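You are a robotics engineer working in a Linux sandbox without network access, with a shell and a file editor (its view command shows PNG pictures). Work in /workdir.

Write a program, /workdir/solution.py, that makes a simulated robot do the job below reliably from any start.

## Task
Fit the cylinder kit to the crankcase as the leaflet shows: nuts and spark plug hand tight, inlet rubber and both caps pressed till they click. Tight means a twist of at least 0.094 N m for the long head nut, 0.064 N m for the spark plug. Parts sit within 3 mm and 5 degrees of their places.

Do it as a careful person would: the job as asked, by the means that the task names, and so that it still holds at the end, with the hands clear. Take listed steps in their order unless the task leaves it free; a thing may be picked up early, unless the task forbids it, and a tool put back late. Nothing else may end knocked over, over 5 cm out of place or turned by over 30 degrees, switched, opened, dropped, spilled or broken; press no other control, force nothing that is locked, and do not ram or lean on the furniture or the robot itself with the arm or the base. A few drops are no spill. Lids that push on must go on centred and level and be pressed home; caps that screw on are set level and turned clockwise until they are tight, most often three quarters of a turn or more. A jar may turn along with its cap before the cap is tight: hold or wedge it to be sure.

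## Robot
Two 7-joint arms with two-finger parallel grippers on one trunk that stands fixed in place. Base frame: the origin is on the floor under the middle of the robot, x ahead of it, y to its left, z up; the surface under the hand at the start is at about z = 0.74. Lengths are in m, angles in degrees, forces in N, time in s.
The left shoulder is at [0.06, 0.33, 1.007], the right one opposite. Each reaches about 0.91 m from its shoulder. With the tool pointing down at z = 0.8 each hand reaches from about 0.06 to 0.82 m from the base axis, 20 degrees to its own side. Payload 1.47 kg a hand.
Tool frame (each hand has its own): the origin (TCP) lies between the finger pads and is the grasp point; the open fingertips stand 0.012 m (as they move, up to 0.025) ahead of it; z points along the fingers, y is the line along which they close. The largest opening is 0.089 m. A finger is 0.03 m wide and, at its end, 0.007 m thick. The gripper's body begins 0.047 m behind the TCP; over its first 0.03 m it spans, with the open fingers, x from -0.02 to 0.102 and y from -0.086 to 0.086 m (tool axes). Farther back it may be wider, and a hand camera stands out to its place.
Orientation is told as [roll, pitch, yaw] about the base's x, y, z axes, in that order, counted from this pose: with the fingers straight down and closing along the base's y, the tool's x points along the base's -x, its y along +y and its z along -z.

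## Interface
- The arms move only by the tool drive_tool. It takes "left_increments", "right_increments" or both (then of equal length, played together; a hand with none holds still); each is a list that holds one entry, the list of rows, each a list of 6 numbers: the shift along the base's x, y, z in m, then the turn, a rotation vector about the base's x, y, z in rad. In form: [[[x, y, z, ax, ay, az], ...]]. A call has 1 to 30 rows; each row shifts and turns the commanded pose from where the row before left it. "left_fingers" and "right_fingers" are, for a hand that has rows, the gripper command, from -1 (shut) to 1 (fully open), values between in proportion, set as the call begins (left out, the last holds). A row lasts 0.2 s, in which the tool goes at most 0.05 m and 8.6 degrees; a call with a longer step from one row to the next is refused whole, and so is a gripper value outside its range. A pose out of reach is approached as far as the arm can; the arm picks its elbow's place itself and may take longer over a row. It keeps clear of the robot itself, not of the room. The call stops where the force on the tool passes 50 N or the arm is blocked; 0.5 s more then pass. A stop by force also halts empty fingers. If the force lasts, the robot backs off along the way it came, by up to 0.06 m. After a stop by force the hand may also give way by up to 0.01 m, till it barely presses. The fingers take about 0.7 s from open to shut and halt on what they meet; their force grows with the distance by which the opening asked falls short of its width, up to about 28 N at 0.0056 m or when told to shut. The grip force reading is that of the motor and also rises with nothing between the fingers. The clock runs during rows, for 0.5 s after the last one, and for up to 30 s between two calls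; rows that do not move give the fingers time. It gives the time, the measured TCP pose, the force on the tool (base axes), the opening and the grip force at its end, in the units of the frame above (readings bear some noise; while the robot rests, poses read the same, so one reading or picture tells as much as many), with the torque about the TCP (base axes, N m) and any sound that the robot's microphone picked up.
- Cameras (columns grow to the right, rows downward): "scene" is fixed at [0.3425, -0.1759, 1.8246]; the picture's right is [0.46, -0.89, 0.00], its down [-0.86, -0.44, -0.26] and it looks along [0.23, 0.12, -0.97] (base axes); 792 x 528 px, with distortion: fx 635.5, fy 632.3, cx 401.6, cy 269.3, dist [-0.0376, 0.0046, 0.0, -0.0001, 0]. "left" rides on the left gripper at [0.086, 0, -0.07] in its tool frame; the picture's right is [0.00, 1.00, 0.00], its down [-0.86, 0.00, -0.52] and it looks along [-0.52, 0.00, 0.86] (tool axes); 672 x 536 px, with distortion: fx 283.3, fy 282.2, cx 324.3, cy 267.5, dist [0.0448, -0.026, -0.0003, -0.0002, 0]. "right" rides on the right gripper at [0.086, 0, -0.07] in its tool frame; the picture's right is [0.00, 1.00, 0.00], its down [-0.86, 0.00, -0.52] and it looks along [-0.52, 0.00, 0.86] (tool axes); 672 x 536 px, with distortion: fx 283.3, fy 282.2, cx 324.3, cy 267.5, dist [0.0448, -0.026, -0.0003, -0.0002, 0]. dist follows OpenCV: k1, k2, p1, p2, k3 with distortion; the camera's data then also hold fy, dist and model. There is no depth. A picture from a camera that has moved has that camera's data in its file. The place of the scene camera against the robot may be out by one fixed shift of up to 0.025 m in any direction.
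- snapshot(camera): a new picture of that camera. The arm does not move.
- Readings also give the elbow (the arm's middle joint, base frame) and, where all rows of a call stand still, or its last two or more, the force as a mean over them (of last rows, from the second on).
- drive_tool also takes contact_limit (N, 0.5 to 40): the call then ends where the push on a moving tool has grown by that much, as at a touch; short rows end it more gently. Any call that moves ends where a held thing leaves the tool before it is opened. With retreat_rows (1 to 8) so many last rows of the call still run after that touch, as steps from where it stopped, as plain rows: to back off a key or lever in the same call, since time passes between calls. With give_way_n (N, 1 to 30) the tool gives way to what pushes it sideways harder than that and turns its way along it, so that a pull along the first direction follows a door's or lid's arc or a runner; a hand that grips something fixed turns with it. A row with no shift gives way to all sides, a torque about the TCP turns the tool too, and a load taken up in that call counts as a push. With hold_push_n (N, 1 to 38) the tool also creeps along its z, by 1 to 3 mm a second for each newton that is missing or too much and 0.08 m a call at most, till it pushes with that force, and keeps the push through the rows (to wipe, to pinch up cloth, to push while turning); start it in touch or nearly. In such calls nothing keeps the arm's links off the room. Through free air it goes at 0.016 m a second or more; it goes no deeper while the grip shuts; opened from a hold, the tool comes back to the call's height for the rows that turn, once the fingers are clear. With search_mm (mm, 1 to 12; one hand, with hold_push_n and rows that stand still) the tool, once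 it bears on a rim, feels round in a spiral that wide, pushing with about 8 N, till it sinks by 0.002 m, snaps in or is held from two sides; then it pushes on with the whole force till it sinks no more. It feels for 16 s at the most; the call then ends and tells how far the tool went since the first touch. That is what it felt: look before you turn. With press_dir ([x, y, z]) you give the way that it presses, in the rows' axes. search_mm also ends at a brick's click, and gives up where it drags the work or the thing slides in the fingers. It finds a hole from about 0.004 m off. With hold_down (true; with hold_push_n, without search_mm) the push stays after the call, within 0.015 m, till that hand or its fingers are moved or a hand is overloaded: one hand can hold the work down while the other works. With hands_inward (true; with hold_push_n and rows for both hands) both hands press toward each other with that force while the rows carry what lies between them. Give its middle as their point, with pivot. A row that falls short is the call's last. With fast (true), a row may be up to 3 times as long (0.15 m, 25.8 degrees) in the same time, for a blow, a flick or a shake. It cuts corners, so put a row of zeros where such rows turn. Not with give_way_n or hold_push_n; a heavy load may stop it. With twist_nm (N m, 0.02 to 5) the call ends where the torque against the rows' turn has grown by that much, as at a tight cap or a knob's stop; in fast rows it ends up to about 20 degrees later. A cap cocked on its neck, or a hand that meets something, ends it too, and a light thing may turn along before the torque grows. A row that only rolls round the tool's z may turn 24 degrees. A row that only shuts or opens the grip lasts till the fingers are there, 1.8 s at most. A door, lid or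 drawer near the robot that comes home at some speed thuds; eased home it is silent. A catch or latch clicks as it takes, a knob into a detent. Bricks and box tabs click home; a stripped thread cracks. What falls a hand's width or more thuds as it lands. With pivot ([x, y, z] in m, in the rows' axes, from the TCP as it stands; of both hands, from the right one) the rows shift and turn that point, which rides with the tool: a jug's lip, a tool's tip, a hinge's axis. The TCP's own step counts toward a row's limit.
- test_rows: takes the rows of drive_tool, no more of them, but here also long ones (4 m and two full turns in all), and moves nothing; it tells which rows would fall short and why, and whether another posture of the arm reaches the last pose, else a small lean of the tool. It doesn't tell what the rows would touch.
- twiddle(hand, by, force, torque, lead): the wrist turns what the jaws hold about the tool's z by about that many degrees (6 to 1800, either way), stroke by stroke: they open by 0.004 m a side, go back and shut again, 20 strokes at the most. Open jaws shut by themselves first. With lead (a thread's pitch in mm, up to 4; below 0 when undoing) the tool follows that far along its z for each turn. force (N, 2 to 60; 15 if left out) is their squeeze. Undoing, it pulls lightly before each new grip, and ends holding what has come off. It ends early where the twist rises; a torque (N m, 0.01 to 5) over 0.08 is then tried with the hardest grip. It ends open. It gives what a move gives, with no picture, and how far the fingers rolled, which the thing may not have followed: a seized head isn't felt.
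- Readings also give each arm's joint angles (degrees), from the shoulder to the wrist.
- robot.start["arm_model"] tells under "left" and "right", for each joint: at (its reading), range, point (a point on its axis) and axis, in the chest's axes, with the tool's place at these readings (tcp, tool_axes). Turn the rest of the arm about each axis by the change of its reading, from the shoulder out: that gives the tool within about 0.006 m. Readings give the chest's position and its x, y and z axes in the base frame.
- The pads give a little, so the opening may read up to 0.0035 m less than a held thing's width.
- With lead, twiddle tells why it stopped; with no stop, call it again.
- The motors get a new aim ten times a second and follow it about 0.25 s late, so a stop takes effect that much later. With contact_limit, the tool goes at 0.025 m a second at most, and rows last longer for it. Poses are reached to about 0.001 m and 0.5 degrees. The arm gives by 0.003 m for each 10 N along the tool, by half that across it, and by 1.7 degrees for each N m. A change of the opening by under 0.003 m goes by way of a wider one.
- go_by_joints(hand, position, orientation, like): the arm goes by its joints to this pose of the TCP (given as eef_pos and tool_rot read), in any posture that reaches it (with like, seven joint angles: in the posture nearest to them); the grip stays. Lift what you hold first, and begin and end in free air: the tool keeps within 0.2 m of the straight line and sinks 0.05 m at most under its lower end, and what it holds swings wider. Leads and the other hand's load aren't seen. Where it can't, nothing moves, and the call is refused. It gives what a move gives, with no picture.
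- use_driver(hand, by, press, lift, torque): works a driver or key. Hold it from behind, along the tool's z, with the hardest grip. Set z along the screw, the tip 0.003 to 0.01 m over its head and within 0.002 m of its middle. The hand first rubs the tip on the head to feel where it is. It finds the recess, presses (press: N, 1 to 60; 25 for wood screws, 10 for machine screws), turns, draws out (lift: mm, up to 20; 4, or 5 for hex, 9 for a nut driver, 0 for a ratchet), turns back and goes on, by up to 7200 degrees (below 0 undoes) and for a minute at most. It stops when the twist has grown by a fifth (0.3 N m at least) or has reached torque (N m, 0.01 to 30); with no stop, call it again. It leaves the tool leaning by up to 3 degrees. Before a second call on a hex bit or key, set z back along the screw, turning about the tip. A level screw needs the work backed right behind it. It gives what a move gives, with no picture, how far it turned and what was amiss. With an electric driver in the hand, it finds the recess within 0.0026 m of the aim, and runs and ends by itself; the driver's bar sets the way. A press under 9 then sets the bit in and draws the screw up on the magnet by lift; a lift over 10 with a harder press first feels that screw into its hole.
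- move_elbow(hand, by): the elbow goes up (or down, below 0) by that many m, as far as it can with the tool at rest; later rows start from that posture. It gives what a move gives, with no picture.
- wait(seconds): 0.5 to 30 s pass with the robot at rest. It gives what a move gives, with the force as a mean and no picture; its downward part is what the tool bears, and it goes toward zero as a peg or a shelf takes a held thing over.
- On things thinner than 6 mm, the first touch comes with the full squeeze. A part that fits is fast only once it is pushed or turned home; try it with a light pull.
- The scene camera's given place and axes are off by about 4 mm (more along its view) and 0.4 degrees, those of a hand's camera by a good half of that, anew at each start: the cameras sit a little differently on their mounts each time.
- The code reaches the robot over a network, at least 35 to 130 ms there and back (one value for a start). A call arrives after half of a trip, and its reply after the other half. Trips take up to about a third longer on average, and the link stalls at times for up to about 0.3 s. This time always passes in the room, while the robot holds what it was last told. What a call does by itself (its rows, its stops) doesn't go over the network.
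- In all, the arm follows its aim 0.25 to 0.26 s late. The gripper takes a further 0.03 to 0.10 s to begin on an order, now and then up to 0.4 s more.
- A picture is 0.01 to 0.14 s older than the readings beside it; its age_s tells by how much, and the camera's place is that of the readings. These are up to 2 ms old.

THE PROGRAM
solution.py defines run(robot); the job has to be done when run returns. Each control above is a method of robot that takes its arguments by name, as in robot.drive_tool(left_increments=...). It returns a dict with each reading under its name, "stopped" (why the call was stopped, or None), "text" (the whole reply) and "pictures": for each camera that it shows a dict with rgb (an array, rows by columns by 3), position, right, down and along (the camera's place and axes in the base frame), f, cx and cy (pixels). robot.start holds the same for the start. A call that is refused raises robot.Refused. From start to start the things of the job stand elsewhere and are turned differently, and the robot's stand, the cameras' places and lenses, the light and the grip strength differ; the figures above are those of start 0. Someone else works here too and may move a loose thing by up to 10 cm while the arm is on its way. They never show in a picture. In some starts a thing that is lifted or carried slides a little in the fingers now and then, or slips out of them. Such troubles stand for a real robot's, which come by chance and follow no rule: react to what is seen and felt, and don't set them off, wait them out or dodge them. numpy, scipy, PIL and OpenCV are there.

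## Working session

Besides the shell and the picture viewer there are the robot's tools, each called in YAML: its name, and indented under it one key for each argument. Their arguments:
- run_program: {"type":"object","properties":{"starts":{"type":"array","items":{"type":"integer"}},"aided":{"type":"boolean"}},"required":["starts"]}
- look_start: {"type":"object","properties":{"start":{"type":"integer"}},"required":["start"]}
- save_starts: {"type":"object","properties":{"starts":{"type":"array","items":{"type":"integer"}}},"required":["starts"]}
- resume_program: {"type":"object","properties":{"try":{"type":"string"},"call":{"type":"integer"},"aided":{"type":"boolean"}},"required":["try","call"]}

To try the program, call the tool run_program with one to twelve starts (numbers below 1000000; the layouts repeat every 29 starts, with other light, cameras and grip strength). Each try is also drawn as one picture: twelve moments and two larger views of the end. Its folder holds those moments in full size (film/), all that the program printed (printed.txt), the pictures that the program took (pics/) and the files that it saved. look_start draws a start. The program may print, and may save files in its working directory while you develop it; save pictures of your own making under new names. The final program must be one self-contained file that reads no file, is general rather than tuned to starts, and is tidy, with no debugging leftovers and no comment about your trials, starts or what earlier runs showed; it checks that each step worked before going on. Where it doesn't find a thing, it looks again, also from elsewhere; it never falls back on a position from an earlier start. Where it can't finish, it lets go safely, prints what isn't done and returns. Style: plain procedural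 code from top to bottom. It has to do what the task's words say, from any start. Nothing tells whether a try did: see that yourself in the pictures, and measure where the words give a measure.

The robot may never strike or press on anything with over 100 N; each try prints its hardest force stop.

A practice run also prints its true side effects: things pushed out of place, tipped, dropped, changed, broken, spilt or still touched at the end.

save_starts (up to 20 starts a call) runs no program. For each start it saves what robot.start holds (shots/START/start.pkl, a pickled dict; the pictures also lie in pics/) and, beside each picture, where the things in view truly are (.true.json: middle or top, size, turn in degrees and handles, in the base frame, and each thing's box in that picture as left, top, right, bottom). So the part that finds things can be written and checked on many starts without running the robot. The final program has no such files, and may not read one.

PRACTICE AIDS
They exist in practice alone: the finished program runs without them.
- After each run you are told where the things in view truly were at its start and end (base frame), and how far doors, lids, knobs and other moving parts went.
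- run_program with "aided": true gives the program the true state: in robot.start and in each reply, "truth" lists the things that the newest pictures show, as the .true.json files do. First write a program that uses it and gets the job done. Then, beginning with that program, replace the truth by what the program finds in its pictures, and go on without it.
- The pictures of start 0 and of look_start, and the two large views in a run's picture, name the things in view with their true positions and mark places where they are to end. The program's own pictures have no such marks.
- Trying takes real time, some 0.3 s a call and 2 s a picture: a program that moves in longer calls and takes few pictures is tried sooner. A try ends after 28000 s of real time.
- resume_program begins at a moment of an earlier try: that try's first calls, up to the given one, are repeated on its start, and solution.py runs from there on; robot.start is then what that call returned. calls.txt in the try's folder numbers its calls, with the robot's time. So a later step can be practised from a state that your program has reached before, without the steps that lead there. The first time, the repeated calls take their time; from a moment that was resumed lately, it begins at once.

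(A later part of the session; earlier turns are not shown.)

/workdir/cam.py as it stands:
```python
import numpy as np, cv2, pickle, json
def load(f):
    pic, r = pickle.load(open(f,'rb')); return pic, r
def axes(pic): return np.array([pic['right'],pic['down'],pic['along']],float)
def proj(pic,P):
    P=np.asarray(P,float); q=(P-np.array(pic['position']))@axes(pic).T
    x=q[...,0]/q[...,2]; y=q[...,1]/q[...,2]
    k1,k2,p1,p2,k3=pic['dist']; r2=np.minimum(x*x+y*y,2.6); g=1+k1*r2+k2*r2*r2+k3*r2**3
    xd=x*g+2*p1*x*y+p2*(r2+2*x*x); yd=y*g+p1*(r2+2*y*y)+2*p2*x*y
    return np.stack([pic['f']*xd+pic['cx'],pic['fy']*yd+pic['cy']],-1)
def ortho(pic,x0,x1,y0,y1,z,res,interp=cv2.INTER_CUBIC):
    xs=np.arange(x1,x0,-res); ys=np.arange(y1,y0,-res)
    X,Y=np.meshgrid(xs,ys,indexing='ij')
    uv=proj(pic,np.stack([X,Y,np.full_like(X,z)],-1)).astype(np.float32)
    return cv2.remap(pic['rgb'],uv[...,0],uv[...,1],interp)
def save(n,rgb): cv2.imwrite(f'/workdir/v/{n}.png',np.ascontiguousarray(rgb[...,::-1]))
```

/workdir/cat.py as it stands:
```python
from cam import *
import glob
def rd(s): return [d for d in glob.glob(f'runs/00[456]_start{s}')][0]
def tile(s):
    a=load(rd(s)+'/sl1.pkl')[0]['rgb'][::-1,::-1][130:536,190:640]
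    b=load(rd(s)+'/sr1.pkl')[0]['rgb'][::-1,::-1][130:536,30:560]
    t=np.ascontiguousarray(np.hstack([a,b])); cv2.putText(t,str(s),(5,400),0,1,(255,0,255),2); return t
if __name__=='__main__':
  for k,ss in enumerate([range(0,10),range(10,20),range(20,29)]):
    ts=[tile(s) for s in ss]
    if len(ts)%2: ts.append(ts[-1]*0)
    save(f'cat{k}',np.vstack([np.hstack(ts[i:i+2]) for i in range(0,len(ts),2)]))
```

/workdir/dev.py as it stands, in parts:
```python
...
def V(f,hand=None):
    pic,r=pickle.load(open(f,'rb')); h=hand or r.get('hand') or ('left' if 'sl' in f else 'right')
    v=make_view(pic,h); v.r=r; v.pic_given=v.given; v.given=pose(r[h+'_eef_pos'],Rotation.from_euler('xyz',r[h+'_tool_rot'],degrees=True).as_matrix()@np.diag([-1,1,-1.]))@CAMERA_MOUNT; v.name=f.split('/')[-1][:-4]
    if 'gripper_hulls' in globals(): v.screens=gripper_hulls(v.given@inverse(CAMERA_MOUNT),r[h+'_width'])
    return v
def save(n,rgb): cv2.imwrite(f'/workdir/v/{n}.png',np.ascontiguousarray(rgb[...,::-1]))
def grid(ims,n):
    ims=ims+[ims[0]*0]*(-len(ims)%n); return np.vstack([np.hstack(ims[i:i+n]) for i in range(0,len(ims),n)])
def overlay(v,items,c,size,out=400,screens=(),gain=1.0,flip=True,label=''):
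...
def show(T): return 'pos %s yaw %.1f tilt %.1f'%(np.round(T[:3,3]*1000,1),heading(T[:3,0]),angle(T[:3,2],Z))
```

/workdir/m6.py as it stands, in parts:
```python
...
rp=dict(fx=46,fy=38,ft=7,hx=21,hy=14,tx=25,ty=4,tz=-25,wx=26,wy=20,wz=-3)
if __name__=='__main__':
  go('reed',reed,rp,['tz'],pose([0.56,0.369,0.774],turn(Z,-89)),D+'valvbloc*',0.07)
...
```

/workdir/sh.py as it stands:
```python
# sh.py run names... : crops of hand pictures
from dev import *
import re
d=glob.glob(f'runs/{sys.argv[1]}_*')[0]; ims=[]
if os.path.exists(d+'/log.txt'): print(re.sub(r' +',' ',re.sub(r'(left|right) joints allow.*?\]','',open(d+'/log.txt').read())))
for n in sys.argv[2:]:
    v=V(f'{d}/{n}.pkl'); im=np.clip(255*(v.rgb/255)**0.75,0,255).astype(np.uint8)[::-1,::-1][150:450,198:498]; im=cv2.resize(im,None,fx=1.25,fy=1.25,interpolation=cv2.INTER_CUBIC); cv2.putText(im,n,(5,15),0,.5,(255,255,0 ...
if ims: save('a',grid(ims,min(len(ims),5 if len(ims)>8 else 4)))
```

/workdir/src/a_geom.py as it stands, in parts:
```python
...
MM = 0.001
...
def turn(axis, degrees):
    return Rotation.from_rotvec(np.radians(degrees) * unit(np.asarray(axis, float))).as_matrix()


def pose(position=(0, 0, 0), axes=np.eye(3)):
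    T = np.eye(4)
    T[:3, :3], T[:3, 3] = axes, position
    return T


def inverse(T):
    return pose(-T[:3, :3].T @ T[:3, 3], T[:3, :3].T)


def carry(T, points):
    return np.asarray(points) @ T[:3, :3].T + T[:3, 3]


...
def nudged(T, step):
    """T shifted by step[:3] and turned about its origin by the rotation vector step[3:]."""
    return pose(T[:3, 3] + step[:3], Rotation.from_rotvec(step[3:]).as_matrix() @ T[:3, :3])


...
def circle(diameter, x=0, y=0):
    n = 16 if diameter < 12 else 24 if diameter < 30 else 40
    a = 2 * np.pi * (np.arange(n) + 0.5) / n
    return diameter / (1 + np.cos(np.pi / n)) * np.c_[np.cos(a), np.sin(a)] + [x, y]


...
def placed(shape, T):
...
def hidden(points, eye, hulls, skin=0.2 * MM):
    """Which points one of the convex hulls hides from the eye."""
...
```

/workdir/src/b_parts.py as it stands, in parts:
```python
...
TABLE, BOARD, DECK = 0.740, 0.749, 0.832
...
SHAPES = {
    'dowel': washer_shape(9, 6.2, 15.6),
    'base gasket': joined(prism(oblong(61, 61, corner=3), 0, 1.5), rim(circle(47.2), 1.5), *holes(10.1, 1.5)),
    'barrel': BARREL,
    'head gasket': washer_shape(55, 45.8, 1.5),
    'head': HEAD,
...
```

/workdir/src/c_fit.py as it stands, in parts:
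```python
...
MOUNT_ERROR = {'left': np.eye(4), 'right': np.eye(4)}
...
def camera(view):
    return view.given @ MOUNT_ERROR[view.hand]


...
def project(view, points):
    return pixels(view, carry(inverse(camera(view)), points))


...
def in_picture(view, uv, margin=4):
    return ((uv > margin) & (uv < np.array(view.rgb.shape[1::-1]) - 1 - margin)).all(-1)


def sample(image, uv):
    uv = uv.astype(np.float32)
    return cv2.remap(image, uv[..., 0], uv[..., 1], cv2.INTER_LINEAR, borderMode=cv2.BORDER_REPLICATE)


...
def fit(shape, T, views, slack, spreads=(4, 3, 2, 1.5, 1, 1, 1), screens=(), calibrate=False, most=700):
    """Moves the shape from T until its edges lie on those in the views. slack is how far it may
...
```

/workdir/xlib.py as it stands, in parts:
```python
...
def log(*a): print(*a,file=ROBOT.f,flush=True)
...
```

run_program:
  starts: [20]

```text
start 20: the program ran to its end; ended at 174 s after 121 calls; force stops 0; side effects: none; picture: runs/019_start20/film.png
truly, at the start (base frame, m): crankcase stand middle [0.498, -0.004, 0.833], turned -85.0 degrees; hollow dowel middle [0.355, 0.275, 0.757], turned 18.0 degrees; hollow dowel middle [0.432, 0.399, 0.748], turned -173.0 degrees; green base gasket middle [0.408, 0.207, 0.758], turned -89.0 degrees; cylinder barrel middle [0.598, 0.257, 0.791], turned -32.0 degrees; copper head gasket middle [0.456, 0.322, 0.758], turned -89.0 degrees; cylinder head middle [0.543, -0.179, 0.767], turned -24.0 degrees; head washer middle [0.395, -0.16, 0.758], turned -90.0 degrees; head washer middle [0.395, -0.202, 0.758], turned -90.0 degrees; head washer middle [0.395, -0.244, 0.758], turned -90.0 degrees; head washer middle [0.395, -0.286, 0.758], turned -90.0 degrees; reed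 valve block middle [0.56, 0.369, 0.765], turned -89.0 degrees; long head nut middle [0.325, -0.214, 0.753], turned -136.0 degrees; long head nut middle [0.324, -0.047, 0.753], turned 165.0 degrees; long head nut middle [0.675, -0.133, 0.753], turned 23.0 degrees; long head nut middle [0.337, 0.038, 0.753], turned -88.0 degrees
truly, at the end (base frame, m): crankcase stand middle [0.498, -0.004, 0.833], turned -85.0 degrees; hollow dowel middle [0.355, 0.275, 0.757], turned 18.0 degrees; hollow dowel middle [0.432, 0.399, 0.748], turned -173.0 degrees; green base gasket middle [0.408, 0.207, 0.758], turned -89.0 degrees; cylinder barrel middle [0.598, 0.257, 0.791], turned -32.0 degrees; copper head gasket middle [0.456, 0.322, 0.758], turned -89.0 degrees; cylinder head middle [0.543, -0.179, 0.767], turned -24.0 degrees; head washer middle [0.395, -0.16, 0.758], turned -90.0 degrees; head washer middle [0.395, -0.202, 0.758], turned -90.0 degrees; head washer middle [0.395, -0.244, 0.758], turned -90.0 degrees; head washer middle [0.395, -0.286, 0.758], turned -90.0 degrees; reed valve block middle [0.503, -0.058, 0.808], turned -85.0 degrees; long head nut middle [0.325, -0.214, 0.753], turned -136.0 degrees; long head nut middle [0.324, -0.047, 0.753], turned 165.0 degrees; long head nut middle [0.675, -0.133, 0.753], turned 23.0 degrees; long head nut middle [0.337, 0.038, 0.753], turned -88.0 degrees
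```

```bash
cd /workdir; python3 sh.py 019 rubber_pre rubber_held rubber_above rubber_down3 rubber_end ycap_held ycap_above ycap_down3 ycap_end end0 | cut -c1-220
```

```text
reed at tcp [559.6 358.6 799.9] tipz-deck -54.4 w 52.2 F [0.4 0.3 0.2] M [0. 0.01 0. ] 
shut tcp [559.7 358.6 800. ] tipz-deck -56.1 w 37.8 F [-0.5 -0.6 1.1] M [ 0.02 -0.02 0.02] 
rel [-10.45 -0.05 26.48]
lifted tcp [560. 359.7 829.8] tipz-deck -26.3 w 37.8 F [-0.2 0. 0.2] M [ 0. -0.01 -0.02] 
down -15.9 tcp [503.8 -68.2 842.6] tipz-deck -13.5 w 37.8 F [-0.1 0.7 -0.1] M [0. 0.01 0.01] stopped in row 16 (left hand): the force on the tool changed by as much as was asked; the commanded pose now lies on the row's 
inlet rubber [660.05 89.17 746.61] -118.15910793673899 0.6378779108110135
rubber at tcp [660.2 88.8 783.1] tipz-deck -72.3 w 44.7 F [ 0. -0.9 -0.3] M [ 0.02 -0.03 0. ] 
shut tcp [660.2 88.8 783.1] tipz-deck -73.6 w 28.9 F [ 0.1 -0.7 0.5] M [-0.01 0. 0. ] 
rel [-0.19 0.24 36.49]
lifted tcp [660.8 89.1 812.9] tipz-deck -43.8 w 28.9 F [-0.5 0. -0.4] M [-0.06 0.02 0. ] 
down -1.6 tcp [502.8 -58. 866.9] tipz-deck 10.2 w 28.9 F [-0.3 0.2 0.8] M [ 0. -0.02 0.01] stopped in row 9 (left hand): the force on the tool changed by as much as was asked; the commanded pose now lies on the row's lin
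down -2.9 tcp [502.2 -57.8 865.6] tipz-deck 8.9 w 28.9 F [-0.2 -0.2 1. ] M [-0.03 0. -0.02] heard: snap | stopped in row 8 (left hand): the force on the tool changed by as much as was asked; the commanded pose now lies o
inlet cap [634.39 -61.63 740.75] -0.00015640411984828387 0.8844481155422412
ycap at tcp [634.5 -61.7 767.4] tipz-deck -87.3 w 49.5 F [ 0.4 0.8 -0.5] M [0.02 0.02 0.01] 
shut tcp [634.5 -61.9 767.4] tipz-deck -88.9 w 34.9 F [-0.5 0.3 0.5] M [-0.01 0.02 0.01] 
rel [-0.27 0.36 26.64]
lifted tcp [634.8 -61.5 797.6] tipz-deck -58.7 w 34.9 F [-0.1 0.4 -0.8] M [ 0.02 0.01 -0.02] 
down 18.3 tcp [501.7 -57.5 876.9] tipz-deck 20.6 w 34.9 F [-0.2 -0.4 0.2] M [-0.03 -0.02 -0.04] stopped in row 15 (left hand): the force on the tool changed by as much as was asked; the commanded pose now lies on the row
down 18.2 tcp [502.1 -58. 876.8] tipz-deck 20.5 w 34.9 F [-0.2 0.6 0.6] M [-0.01 0.02 -0.01] stopped in row 7 (left hand): the force on the tool changed by as much as was asked; the commanded pose now lies on the row's l
down 6.3 tcp [501.8 -58.6 864.9] tipz-deck 8.6 w 34.9 F [-4.5 3.1 12.1] M [0.07 0.12 0.05] heard: snap
```

View /workdir/v/a.png

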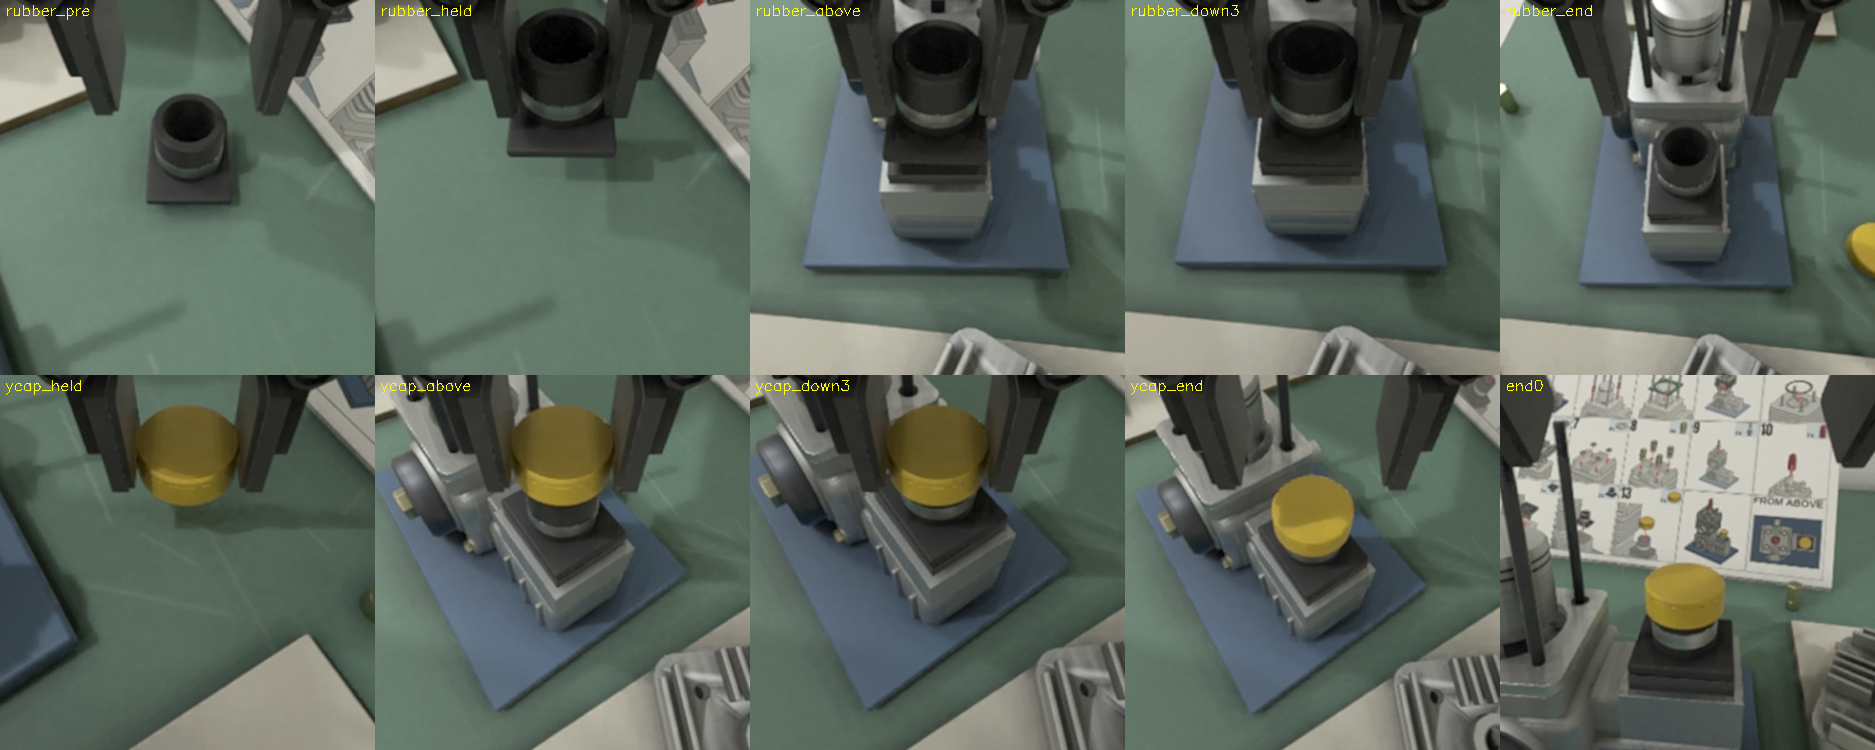

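```bash
cd /workdir
cat > m10.py <<'EOF'
from dev import *
MOUNT_ERROR.update(left=nudged(np.eye(4),np.array([-0.000147, 0.002666, 0.000728, -0.000102, 0.003162, -0.002949])))
C=pose([0.4953,0.0241,DECK],turn(Z,-85.1))
d='runs/019_start20/'
vs=[V(d+n+'.pkl') for n in('end0','end1','ycap_end')]
ims=[]
cap=C@pose([.082,0,.017]); rub=C@pose([.082,0,-.007]); reed=C@pose([.082,0,-.016])
cap,s=fit(SHAPES['inlet cap'],cap,vs,(2,2,4,2,2,.1),(5,4,3,2,1.5,1,1,1)); print('cap',show(inverse(C)@cap),s)
rub,s=fit(SHAPES['inlet rubber'],rub,vs,(2,2,4,2,2,2),(3,2,1.5,1,1,1),screens=placed(SHAPES['inlet cap'],cap).hulls+placed(SHAPES['reed block'],reed).hulls); print('rub',show(inverse(C)@rub),s)
ims+=[overlay(v,[(SHAPES['inlet cap'],cap),(SHAPES['inlet rubber'],rub)],rub[:3,3]+[0,0,.012],0.08,gain=1.6) for v in vs]
for n in ['rubber_end','rubber_down3','rubber_down8']:
    v=V(d+n+'.pkl'); r,s=fit(SHAPES['inlet rubber'],rub,[v],(.1,.1,5,.1,.1,2),(5,4,3,2,1.5,1,1,1),screens=placed(SHAPES['reed block'],reed).hulls); print(n,show(inverse(C)@r),s); ims.append(overlay(v,[(SHAPES['inlet rubber'],r)],r[:3,3]+[0,0,.012],0.08,gain=1.6))
for n in ['ycap_down3','ycap_down15']:
    v=V(d+n+'.pkl'); r,s=fit(SHAPES['inlet cap'],cap,[v],(.1,.1,5,.1,.1,2),(5,4,3,2,1.5,1,1,1)); print(n,show(inverse(C)@r),s); ims.append(overlay(v,[(SHAPES['inlet cap'],r)],r[:3,3]+[0,0,.0],0.08,gain=1.6))
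save('a',grid(ims,4))
EOF
python3 m10.py
```

```text
cap pos [82.2 -0.2 16.7] yaw -0.0 tilt 0.7 0.7634731326666964
rub pos [82.2 -0.6 -7.2] yaw -0.4 tilt 1.4 0.5280932594067189
rubber_end pos [82.2 -0.5 -6.7] yaw 0.3 tilt 1.4 0.44128535125625556
rubber_down3 pos [82.2 -0.5 -6.4] yaw -1.1 tilt 1.4 0.46698778256347856
rubber_down8 pos [82.2 -0.5 -7.4] yaw 1.2 tilt 1.4 0.5061217818455733
ycap_down3 pos [82.1 -0.3 17.4] yaw 0.1 tilt 0.7 0.5568607508524334
ycap_down15 pos [82.2 -0.2 16.3] yaw 0.1 tilt 0.7 0.6026647777629525
```

View /workdir/v/a.png

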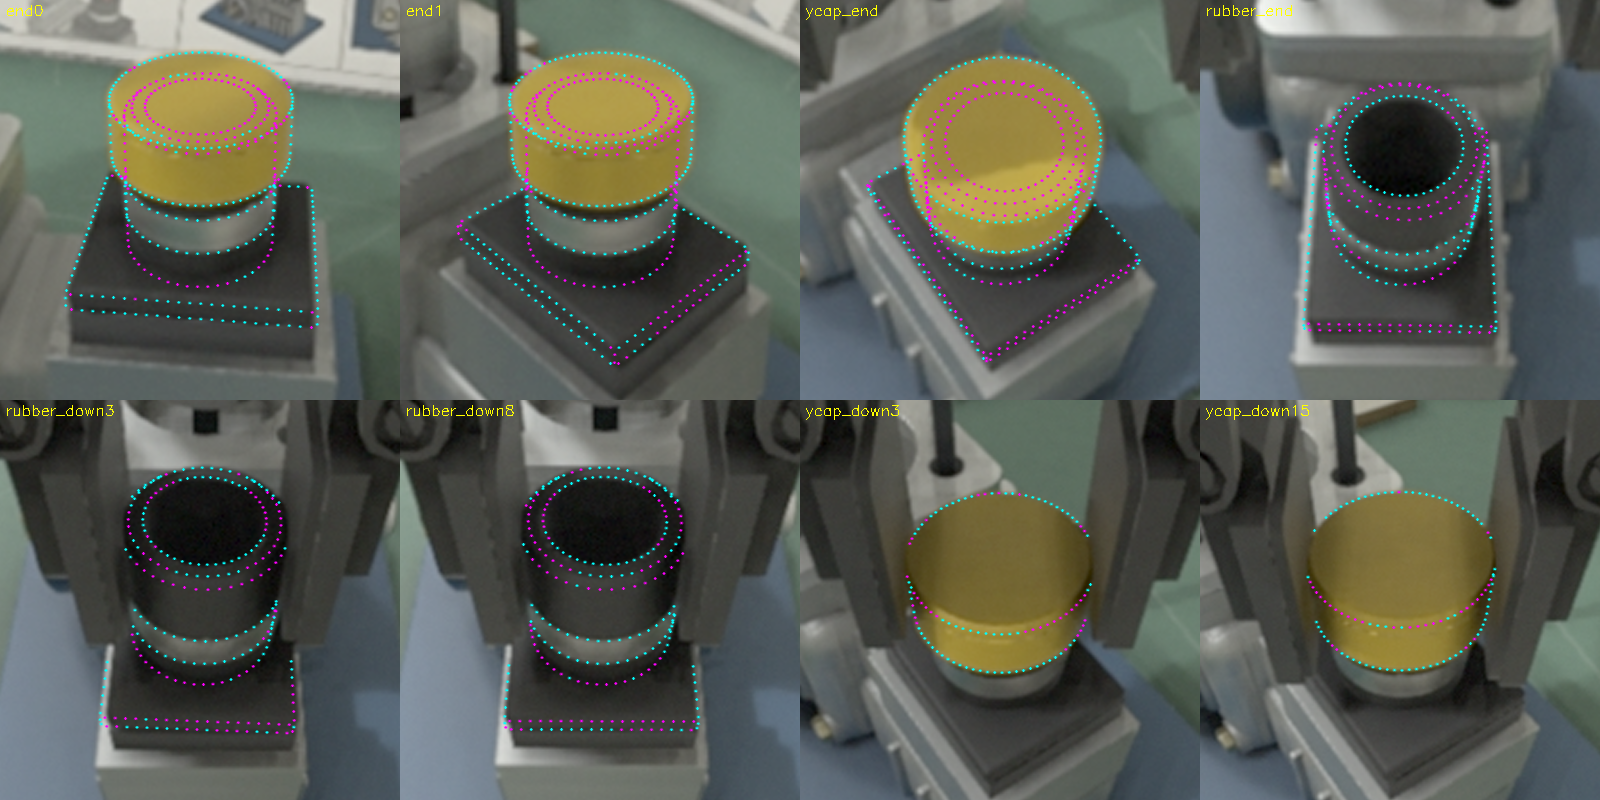

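```bash
cd /workdir
python3 - <<'EOF'
from dev import *
s=pickle.load(open('shots/0/start.pkl','rb'))
print(s.keys())
for h in('left','right'):
    m=s['arm_model'][h]
    print(h,{k:v for k,v in m.items() if k!='joints'} if isinstance(m,dict) else m)
    for j in m['joints'] if 'joints' in m else []: print(j)
from cat import rd
for n in ['sl0','sl1','sr0','sr1','sr2','sr3']:
    v=V(rd(7)+'/'+n+'.pkl'); print(n,camera(v)[:3,3],camera(v)[:3,2],v.r[v.hand+'_joint angles'],[t['name'] for t in v.r.get('truth') or []][-4:] if isinstance(v.r.get('truth'),list) else type(v.r.get('truth')))
ims=[V(rd(7)+'/'+n+'.pkl').rgb[::-1,::-1].astype(np.uint8) for n in ['sl0','sl1','sr0','sr1','sr2','sr3']]
save('a',grid(ims,3))
EOF
grep -h -i -A3 "test_rows" runs/*/printed.txt | head -20; ls runs/003_start0 runs/012_start20 runs/013_start20
```

```text
dict_keys(['stopped', 'text', 'clock', 'left_eef_pos', 'left_tool_rot', 'left_wrist_force', 'left_ft_torque', 'left_width', 'left_grasp_force', 'left_joint angles', 'left_elbow', 'right_eef_pos', 'right_tool_rot', 'right_wrist_force', 'right_ft_torque', 'right_width', 'right_grasp_force', 'right_joint angles', 'right_elbow', 'chest position', 'chest axes', 'pictures', 'arm_model'])
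left {'at': [38.09, -21.0, -16.13, 126.79, -5.96, 73.54, -155.33], 'range': [[-175.0, 175.0], [-116.0, 118.0], [-175.0, 175.0], [-3.0, 181.0], [-175.0, 175.0], [-95.0, 178.0], [-175.0, 175.0]], 'point': [[0.06, 0.33, 0.0], [0.06, 0.33, 0.0], [-0.0226, 0.3948, 0.2735], [0.0234, 0.3772, 0.2916], [0.3451, 0.2383, 0.2685], [0.3451, 0.2383, 0.2685], [0.4141, 0.2065, 0.1715]], 'axis': [[0.0, 0.0, -1.0], [0.6169, 0.787, 0.0], [0.2821, -0.2211, -0.9336], [0.3885, 0.916, -0.0996], [-0.8714, 0.4004, 0.2834], [0.4175, 0.9087, 0.0], [0.0, 0.0, 1.0]], 'slides': [False, False, False, False, False, False, False], 'tcp': [0.4141, 0.2065, 0.0217], 'tool_axes': [[-1.0, 0.0001, 0.0], [0.0001, 1.0, 0.0], [0.0, 0.0, -1.0]]}
right {'at': [61.63, -26.89, -22.93, 116.09, -10.17, 88.94, -138.84], 'range': [[-175.0, 175.0], [-116.0, 118.0], [-175.0, 175.0], [-3.0, 181.0], [-175.0, 175.0], [-95.0, 178.0], [-175.0, 175.0]], 'point': [[0.06, -0.33, 0.0], [0.06, -0.33, 0.0], [-0.003, -0.4466, 0.2613], [0.0355, -0.4184, 0.2832], [0.3034, -0.2024, 0.3532], [0.3034, -0.2024, 0.3532], [0.3607, -0.1524, 0.2563]], 'axis': [[0.0, 0.0, 1.0], [-0.8799, 0.4751, 0.0], [-0.2149, -0.398, 0.8919], [-0.6454, 0.7433, 0.1762], [0.7528, 0.658, -0.0182], [-0.6581, 0.753, -0.0003], [0.0004, -0.0001, -1.0]], 'slides': [False, False, False, False, False, False, False], 'tcp': [0.3607, -0.1524, 0.1065], 'tool_axes': [[-1.0, 0.0001, -0.0004], [0.0001, 1.0, -0.0001], [0.0004, -0.0001, -1.0]]}
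sl0 [0.3619 0.4096 1.0937] [ 0.2766  0.001  -0.961 ] [63.4, -19.6, -65.5, 116.1, -17.3, 88.3, -175.1] ['long head nut', 'long head nut', 'long head nut', 'long head nut']
sl1 [0.5339 0.4101 1.0868] [ 0.2783  0.002  -0.9605] [133.6, -43.5, -114.7, 70.7, -35.7, 102.9, -167.2] ['long head nut', 'long head nut', 'long head nut', 'long head nut']
sr0 [ 0.3636 -0.2102  1.0897] [ 0.28   0.001 -0.96 ] [90.9, -15.8, -68.5, 115.1, -8.6, 84.7, -153.4] ['long head nut', 'long head nut', 'long head nut', 'long head nut']
sr1 [ 0.5329 -0.208   1.0911] [ 0.2766  0.     -0.961 ] [155.6, -42.7, -119.1, 68.1, -28.6, 101.2, -149.4] ['long head nut', 'long head nut', 'long head nut', 'long head nut']
sr2 [ 0.5349 -0.0787  1.0904] [ 0.2766  0.002  -0.961 ] [175.5, -60.3, -102.1, 46.1, -49.4, 113.2, -135.1] ['long head nut', 'long head nut', 'long head nut', 'long head nut']
sr3 [ 0.363  -0.0315  1.0891] [ 0.2766 -0.0015 -0.961 ] [150.3, -52.9, -83.7, 95.9, -38.4, 96.9, -110.2] ['long head nut', 'long head nut', 'long head nut', 'long head nut']
runs/003_start0:
calls.txt
film
film.png
l0.pkl
l1.pkl
l2.pkl
l3.pkl
l4.pkl
l5.pkl
pics
printed.txt
solution.py

runs/012_start20:
calls.txt
film
film.png
pics
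printed.txt
solution.py

runs/013_start20:
calls.txt
film
film.png
log.txt
pics
printed.txt
solution.py
```

View /workdir/v/a.png

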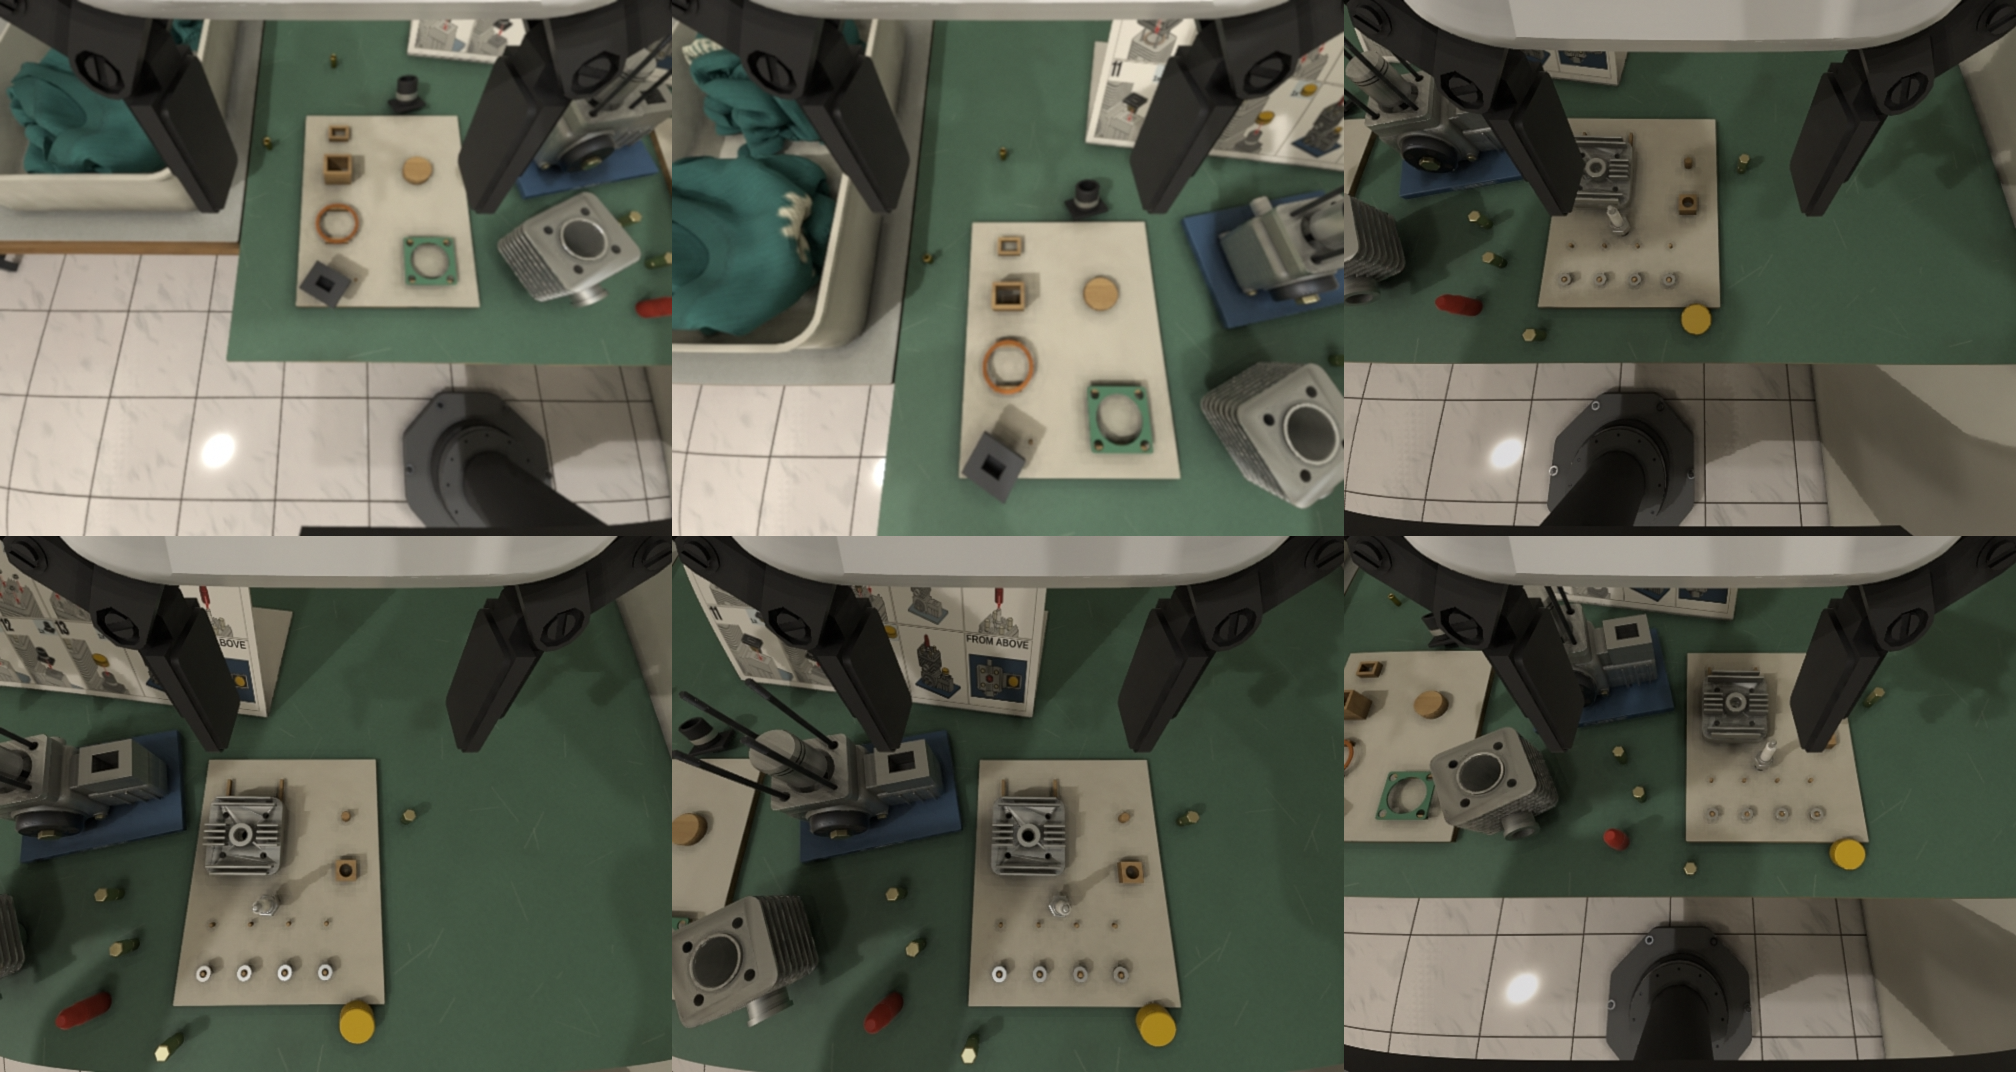

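```bash
cd /workdir && cat > truthlib.py <<'EOF'
from dev import *
from cat import rd
import json
NAMES={'crankcase stand':'crankcase','hollow dowel':'dowel','green base gasket':'base gasket','cylinder barrel':'barrel','copper head gasket':'head gasket','cylinder head':'head','head washer':'washer','reed valve block':'reed block','long head nut':'nut'}
OFF={'crankcase':(28,0,1),'dowel':(0,0,8),'base gasket':(0,0,.75),'barrel':(0,-9.5,27),'head gasket':(0,0,.75),'head':(0,0,13),'washer':(0,0,.8),'reed block':(0,0,-8.5),'nut':(0,0,13.3)}
def truth(s):
    out=[]
    for t in json.load(open(f'/workdir/shots/{s}/pics/000_scene.true.json'))['things']:
        n=NAMES.get(t['name'])
        if n:
            R=turn(Z,t['yaw']); out.append(Record(name=n,T=pose(np.array(t['centre'])-R@np.array(OFF[n])*MM,R),tilt=t['tilt'],centre=np.array(t['centre'])))
    return out
def survey(s): return [V('/workdir/'+rd(s)+'/'+n+'.pkl') for n in ['sl0','sl1','sr0','sr1','sr2','sr3']]
EOF
cat > c1.py <<'EOF'
from truthlib import *
S={}
def add(k,c): S.setdefault(k,[]).append(c)
for s in range(29):
    tr=truth(s); vs=survey(s); line=[]
    for v in vs:
        sm=cv2.GaussianBlur(v.rgb,(0,0),0.8)+3; L=np.log(sm); u,w=L[...,0]-L[...,1],L[...,2]-L[...,1]
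        g=(u+w<-0.3)&(u<-0.15)&(w>-0.55)&(sm[...,1]>30); ref=np.median(L[g],0); line.append('%.2f %.2f %3.0f'%(ref[0]-ref[1],ref[2]-ref[1],np.exp(ref[1])))
        N=L-ref; eye=camera(v)[:3,3]
        def take(k,P):
            uv=project(v,P); ok=in_picture(v,uv)&~hidden(P,eye,v.screens)
            if ok.any(): add(k,sample(N,uv[ok][:,None])[:,0])
        add('table',N[g][::300])
        rng=np.random.default_rng(0)
        for t in tr:
            if t.tilt>12: continue
            r=lambda a,b,n=12: rng.uniform(a,b,(n,3))*MM
            P={'dowel':r([-2,-2,4],[2,2,13]),'nut':r([-3,-3,4],[3,3,24]),'barrel':r([-35,-35,20],[35,35,60]),'head':r([-35,-35,8],[35,35,20]),'reed block':r([12,-14,6],[19,14,7]),
               'base gasket':np.array([[26,12,1],[-26,12,1],[12,26,1],[-12,-26,1]])*MM,'head gasket':np.array([[25,0,1],[-25,0,1],[0,25,1],[0,-25,1]])*MM,'washer':np.array([[5.5,0,1],[-5.5,0,1],[0,5.5,1],[0,-5.5,1]])*MM,'crankcase':np.r_[r([-55,55,-80],[110,64,-80],6),r([-55,-64,-80],[110,-58,-80],6)]}[t.name]
            take(t.name,carry(t.T,P))
            if t.name=='washer': take('board',carry(t.T,r([-15,18,-8],[15,28,-8])))
            if t.name=='head gasket': take('board',carry(t.T,r([45,20,-8],[70,50,-8])))
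    print(s,' | '.join(line))
im=np.full((1200,1600,3),255,np.uint8)
for i,(k,c) in enumerate(S.items()):
    c=np.vstack(c); ox,oy=(i%4)*400,(i//4)*400; u,w=c[:,0]-c[:,1],c[:,2]-c[:,1]
    print(k,len(c),'u',np.percentile(u,[5,25,50,75,95]).round(2),'w',np.percentile(w,[5,25,50,75,95]).round(2),'g',np.percentile(c[:,1],[5,50,95]).round(2))
    for a in np.arange(-1,1.6,.5): cv2.line(im,(int(ox+100+a*200),oy),(int(ox+100+a*200),oy+400),(220,220,220)); cv2.line(im,(ox,int(oy+120-a*200)),(ox+400,int(oy+120-a*200)),(220,220,220))
    for a,b,g in zip(u,w,c[:,1]):
        if -.5<a<1.5 and -1.4<b<.6: cv2.circle(im,(int(ox+100+a*200),int(oy+120-b*200)),1,(int(np.clip(128+g*150,0,255)),0,int(np.clip(128-g*150,0,255))),-1)
    cv2.putText(im,k,(ox+5,oy+20),0,.7,(0,0,0),2)
save('a',im)
EOF
python3 c1.py
```

```text
0 -0.31 -0.12  90 | -0.31 -0.13  95 | -0.32 -0.17 107 | -0.31 -0.16 125 | -0.31 -0.16 102 | -0.32 -0.17  98
1 -0.26 -0.14  93 | -0.29 -0.13  95 | -0.26 -0.16 101 | -0.26 -0.16  85 | -0.25 -0.15  94 | -0.25 -0.16  89
2 -0.33 -0.07  91 | -0.34 -0.07  90 | -0.31 -0.10  96 | -0.31 -0.10 100 | -0.30 -0.09 100 | -0.31 -0.10 100
3 -0.28 -0.13  96 | -0.31 -0.13  91 | -0.22 -0.17 101 | -0.22 -0.18 100 | -0.22 -0.18 103 | -0.21 -0.17  99
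4 -0.31 -0.11  95 | -0.31 -0.13  95 | -0.31 -0.13  98 | -0.30 -0.13 103 | -0.30 -0.13  89 | -0.30 -0.13  89
5 -0.26 -0.20  99 | -0.34 -0.18 100 | -0.18 -0.25 105 | -0.18 -0.25 101 | -0.18 -0.25 108 | -0.18 -0.25 111
6 -0.31 -0.14  83 | -0.30 -0.15  90 | -0.25 -0.17  94 | -0.25 -0.17  82 | -0.24 -0.16  82 | -0.25 -0.17  83
7 -0.24 -0.20  97 | -0.24 -0.20  98 | -0.22 -0.25  72 | -0.23 -0.24  81 | -0.22 -0.25  71 | -0.22 -0.24  72
8 -0.26 -0.15 112 | -0.26 -0.16 116 | -0.28 -0.14 111 | -0.28 -0.13 109 | -0.28 -0.13 106 | -0.28 -0.14 105
9 -0.26 -0.12 104 | -0.28 -0.12  87 | -0.26 -0.13 135 | -0.26 -0.14 112 | -0.25 -0.14 116 | -0.26 -0.14 120
10 -0.24 -0.16  76 | -0.23 -0.19  78 | -0.25 -0.18  89 | -0.24 -0.17  91 | -0.24 -0.18  86 | -0.24 -0.18 104
11 -0.29 -0.08  88 | -0.29 -0.08  95 | -0.26 -0.11  93 | -0.27 -0.11  94 | -0.27 -0.11  93 | -0.26 -0.11  90
12 -0.29 -0.08 103 | -0.34 -0.06  94 | -0.39 -0.07  90 | -0.39 -0.08  87 | -0.39 -0.08  82 | -0.39 -0.07  83
13 -0.27 -0.16  92 | -0.27 -0.17 103 | -0.26 -0.17 114 | -0.26 -0.17 122 | -0.25 -0.16 109 | -0.26 -0.17 116
14 -0.23 -0.20  90 | -0.23 -0.20  92 | nan nan nan | nan nan nan | -0.20 -0.31 115 | -0.18 -0.31 103
15 -0.28 -0.13 102 | -0.31 -0.11 106 | -0.25 -0.16  99 | -0.26 -0.16  98 | -0.26 -0.16 102 | -0.26 -0.16  95
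16 -0.35 -0.08  82 | -0.35 -0.07  84 | -0.31 -0.12  81 | -0.32 -0.12  80 | -0.31 -0.11  79 | -0.31 -0.12  82
17 -0.18 -0.18  88 | -0.20 -0.17  88 | -0.19 -0.21  95 | -0.19 -0.21  93 | -0.19 -0.21  99 | -0.19 -0.21  84
18 -0.32 -0.10  95 | -0.34 -0.10  81 | -0.26 -0.15  99 | -0.26 -0.14 107 | -0.25 -0.14 104 | -0.26 -0.14 105
19 -0.22 -0.18  93 | -0.24 -0.18  92 | -0.22 -0.18 107 | -0.22 -0.19  96 | -0.22 -0.19  99 | -0.22 -0.18 107
20 -0.29 -0.16  85 | -0.27 -0.17  96 | -0.29 -0.17  90 | -0.29 -0.17  85 | -0.28 -0.17  88 | -0.28 -0.17  91
21 -0.25 -0.20 108 | -0.25 -0.20  97 | -0.26 -0.20 101 | -0.26 -0.20 105 | -0.26 -0.20 101 | -0.26 -0.21  97
22 -0.24 -0.12  93 | -0.23 -0.13  84 | -0.30 -0.13  95 | -0.29 -0.13 100 | -0.29 -0.13  98 | -0.29 -0.13  91
23 -0.26 -0.17 102 | -0.28 -0.16  97 | -0.33 -0.13 105 | -0.33 -0.13 102 | -0.33 -0.13  98 | -0.33 -0.13 102
24 -0.26 -0.09  96 | -0.27 -0.09  93 | -0.26 -0.12  99 | -0.26 -0.11  84 | -0.26 -0.11  94 | -0.26 -0.11  93
25 -0.22 -0.24 118 | -0.22 -0.23 109 | -0.25 -0.19 103 | -0.25 -0.19 107 | -0.25 -0.20  94 | -0.26 -0.20 105
26 -0.29 -0.08  98 | -0.28 -0.09  96 | -0.25 -0.13 100 | -0.25 -0.12 100 | -0.25 -0.12 107 | -0.25 -0.13 100
27 -0.30 -0.10  86 | -0.32 -0.11  92 | -0.23 -0.17  82 | -0.23 -0.18  81 | -0.23 -0.18  78 | -0.23 -0.17  86
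28 -0.31 -0.10 101 | -0.31 -0.12 114 | -0.27 -0.16 110 | -0.27 -0.15 106 | -0.27 -0.15 118 | -0.27 -0.15 107
table 71794 u [-0.15 -0.01  0.    0.02  0.05] w [-0.04 -0.02 -0.01  0.01  0.07] g [-0.36 -0.    0.2 ]
crankcase 1847 u [nan nan nan nan nan] w [nan nan nan nan nan] g [nan nan nan]
dowel 2025 u [nan nan nan nan nan] w [nan nan nan nan nan] g [nan nan nan]
base gasket 415 u [-0.13 -0.11 -0.09 -0.06  0.07] w [-0.08 -0.07 -0.06 -0.05 -0.02] g [0.05 0.26 0.34]
barrel 817 u [0.24 0.26 0.27 0.29 0.35] w [0.03 0.07 0.09 0.1  0.13] g [-0.68  0.21  0.48]
head gasket 330 u [0.38 0.51 0.61 0.65 0.71] w [-0.43 -0.35 -0.26 -0.14  0.02] g [-0.14  0.1   0.39]
board 6769 u [nan nan nan nan nan] w [nan nan nan nan nan] g [nan nan nan]
reed block 774 u [0.24 0.25 0.26 0.28 0.29] w [0.11 0.14 0.15 0.17 0.18] g [-0.6  -0.35 -0.03]
nut 5012 u [nan nan nan nan nan] w [nan nan nan nan nan] g [nan nan nan]
head 1009 u [nan nan nan nan nan] w [nan nan nan nan nan] g [nan nan nan]
washer 1856 u [nan nan nan nan nan] w [nan nan nan nan nan] g [nan nan nan]
numpy/_core/fromnumeric.py:3860: RuntimeWarning: Mean of empty slice.
  return _methods._mean(a, axis=axis, dtype=dtype,
numpy/_core/_methods.py:136: RuntimeWarning: invalid value encountered in divide
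  ret = um.true_divide(
```

View /workdir/v/a.png

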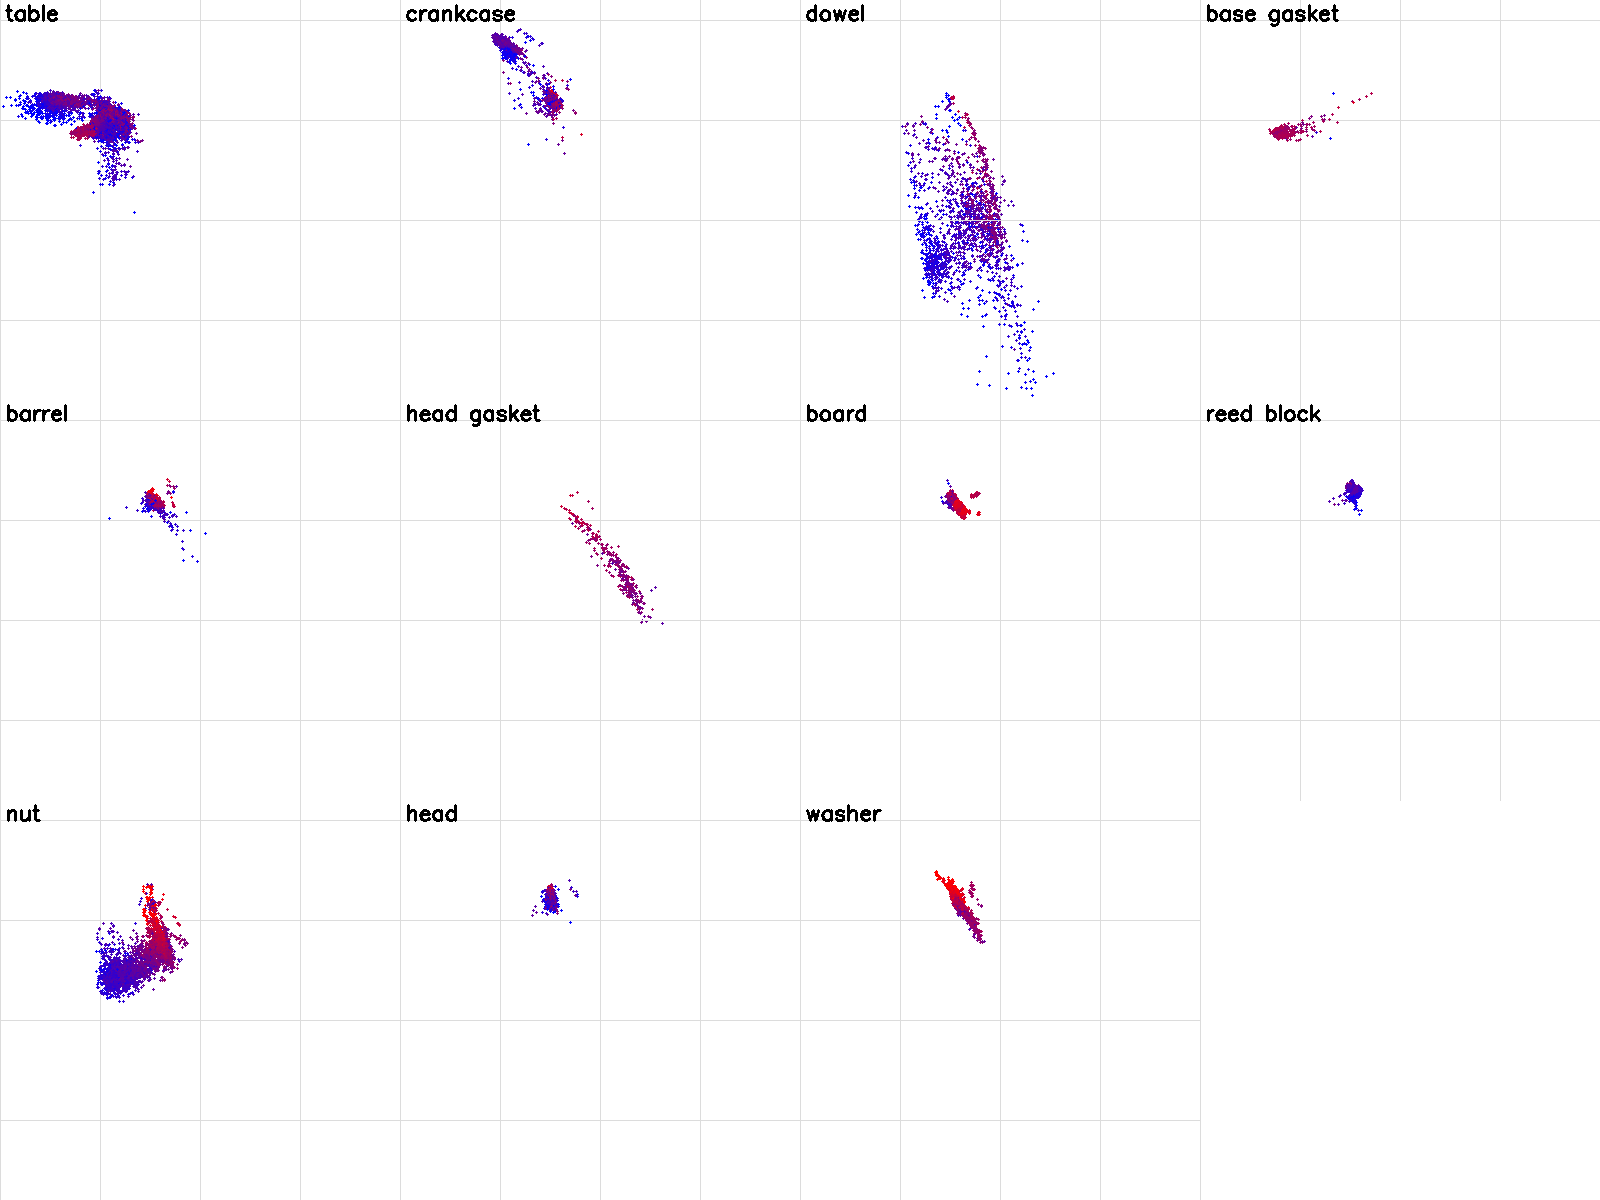

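```bash
cd /workdir && cat > m11.py <<'EOF'
from truthlib import *
MOUNT_ERROR.update(left=nudged(np.eye(4),np.array([-0.000147, 0.002666, 0.000728, -0.000102, 0.003162, -0.002949])), right=nudged(np.eye(4),np.array([0.002029, -0.001015, 0.004399, 0.003366, -0.001744, 0.001037])))
def ortho(v,x0,x1,y0,y1,z,res):
    xs=np.arange(x1,x0,-res); ys=np.arange(y1,y0,-res); A,B=np.meshgrid(xs,ys,indexing='ij')
    im=sample(v.rgb,project(v,np.stack([A,B,0*A+z],-1))).astype(np.uint8)
    for x in np.arange(np.ceil(x0*20),x1*20)/20: cv2.line(im,(0,int((x1-x)/res)),(12,int((x1-x)/res)),(255,0,255)); cv2.putText(im,'%.2f'%x,(14,int((x1-x)/res)+4),0,.4,(255,0,255))
    for y in np.arange(np.ceil(y0*20),y1*20)/20: cv2.line(im,(int((y1-y)/res),0),(int((y1-y)/res),12),(255,0,255)); cv2.putText(im,'%.2f'%y,(int((y1-y)/res)-14,24),0,.4,(255,0,255))
    return im
if __name__=='__main__':
    MOUNT_ERROR.update(left=np.eye(4),right=np.eye(4))
    a=survey(28); b=survey(10)
    save('a',np.hstack([ortho(a[1],.33,.68,.18,.44,BOARD,.0005),ortho(b[3],.33,.68,-.26,0.02,BOARD,.0005),ortho(a[0],.33,.68,.18,.44,BOARD,.0005)]))
EOF
python3 m11.py
```

```text
(no output)
```

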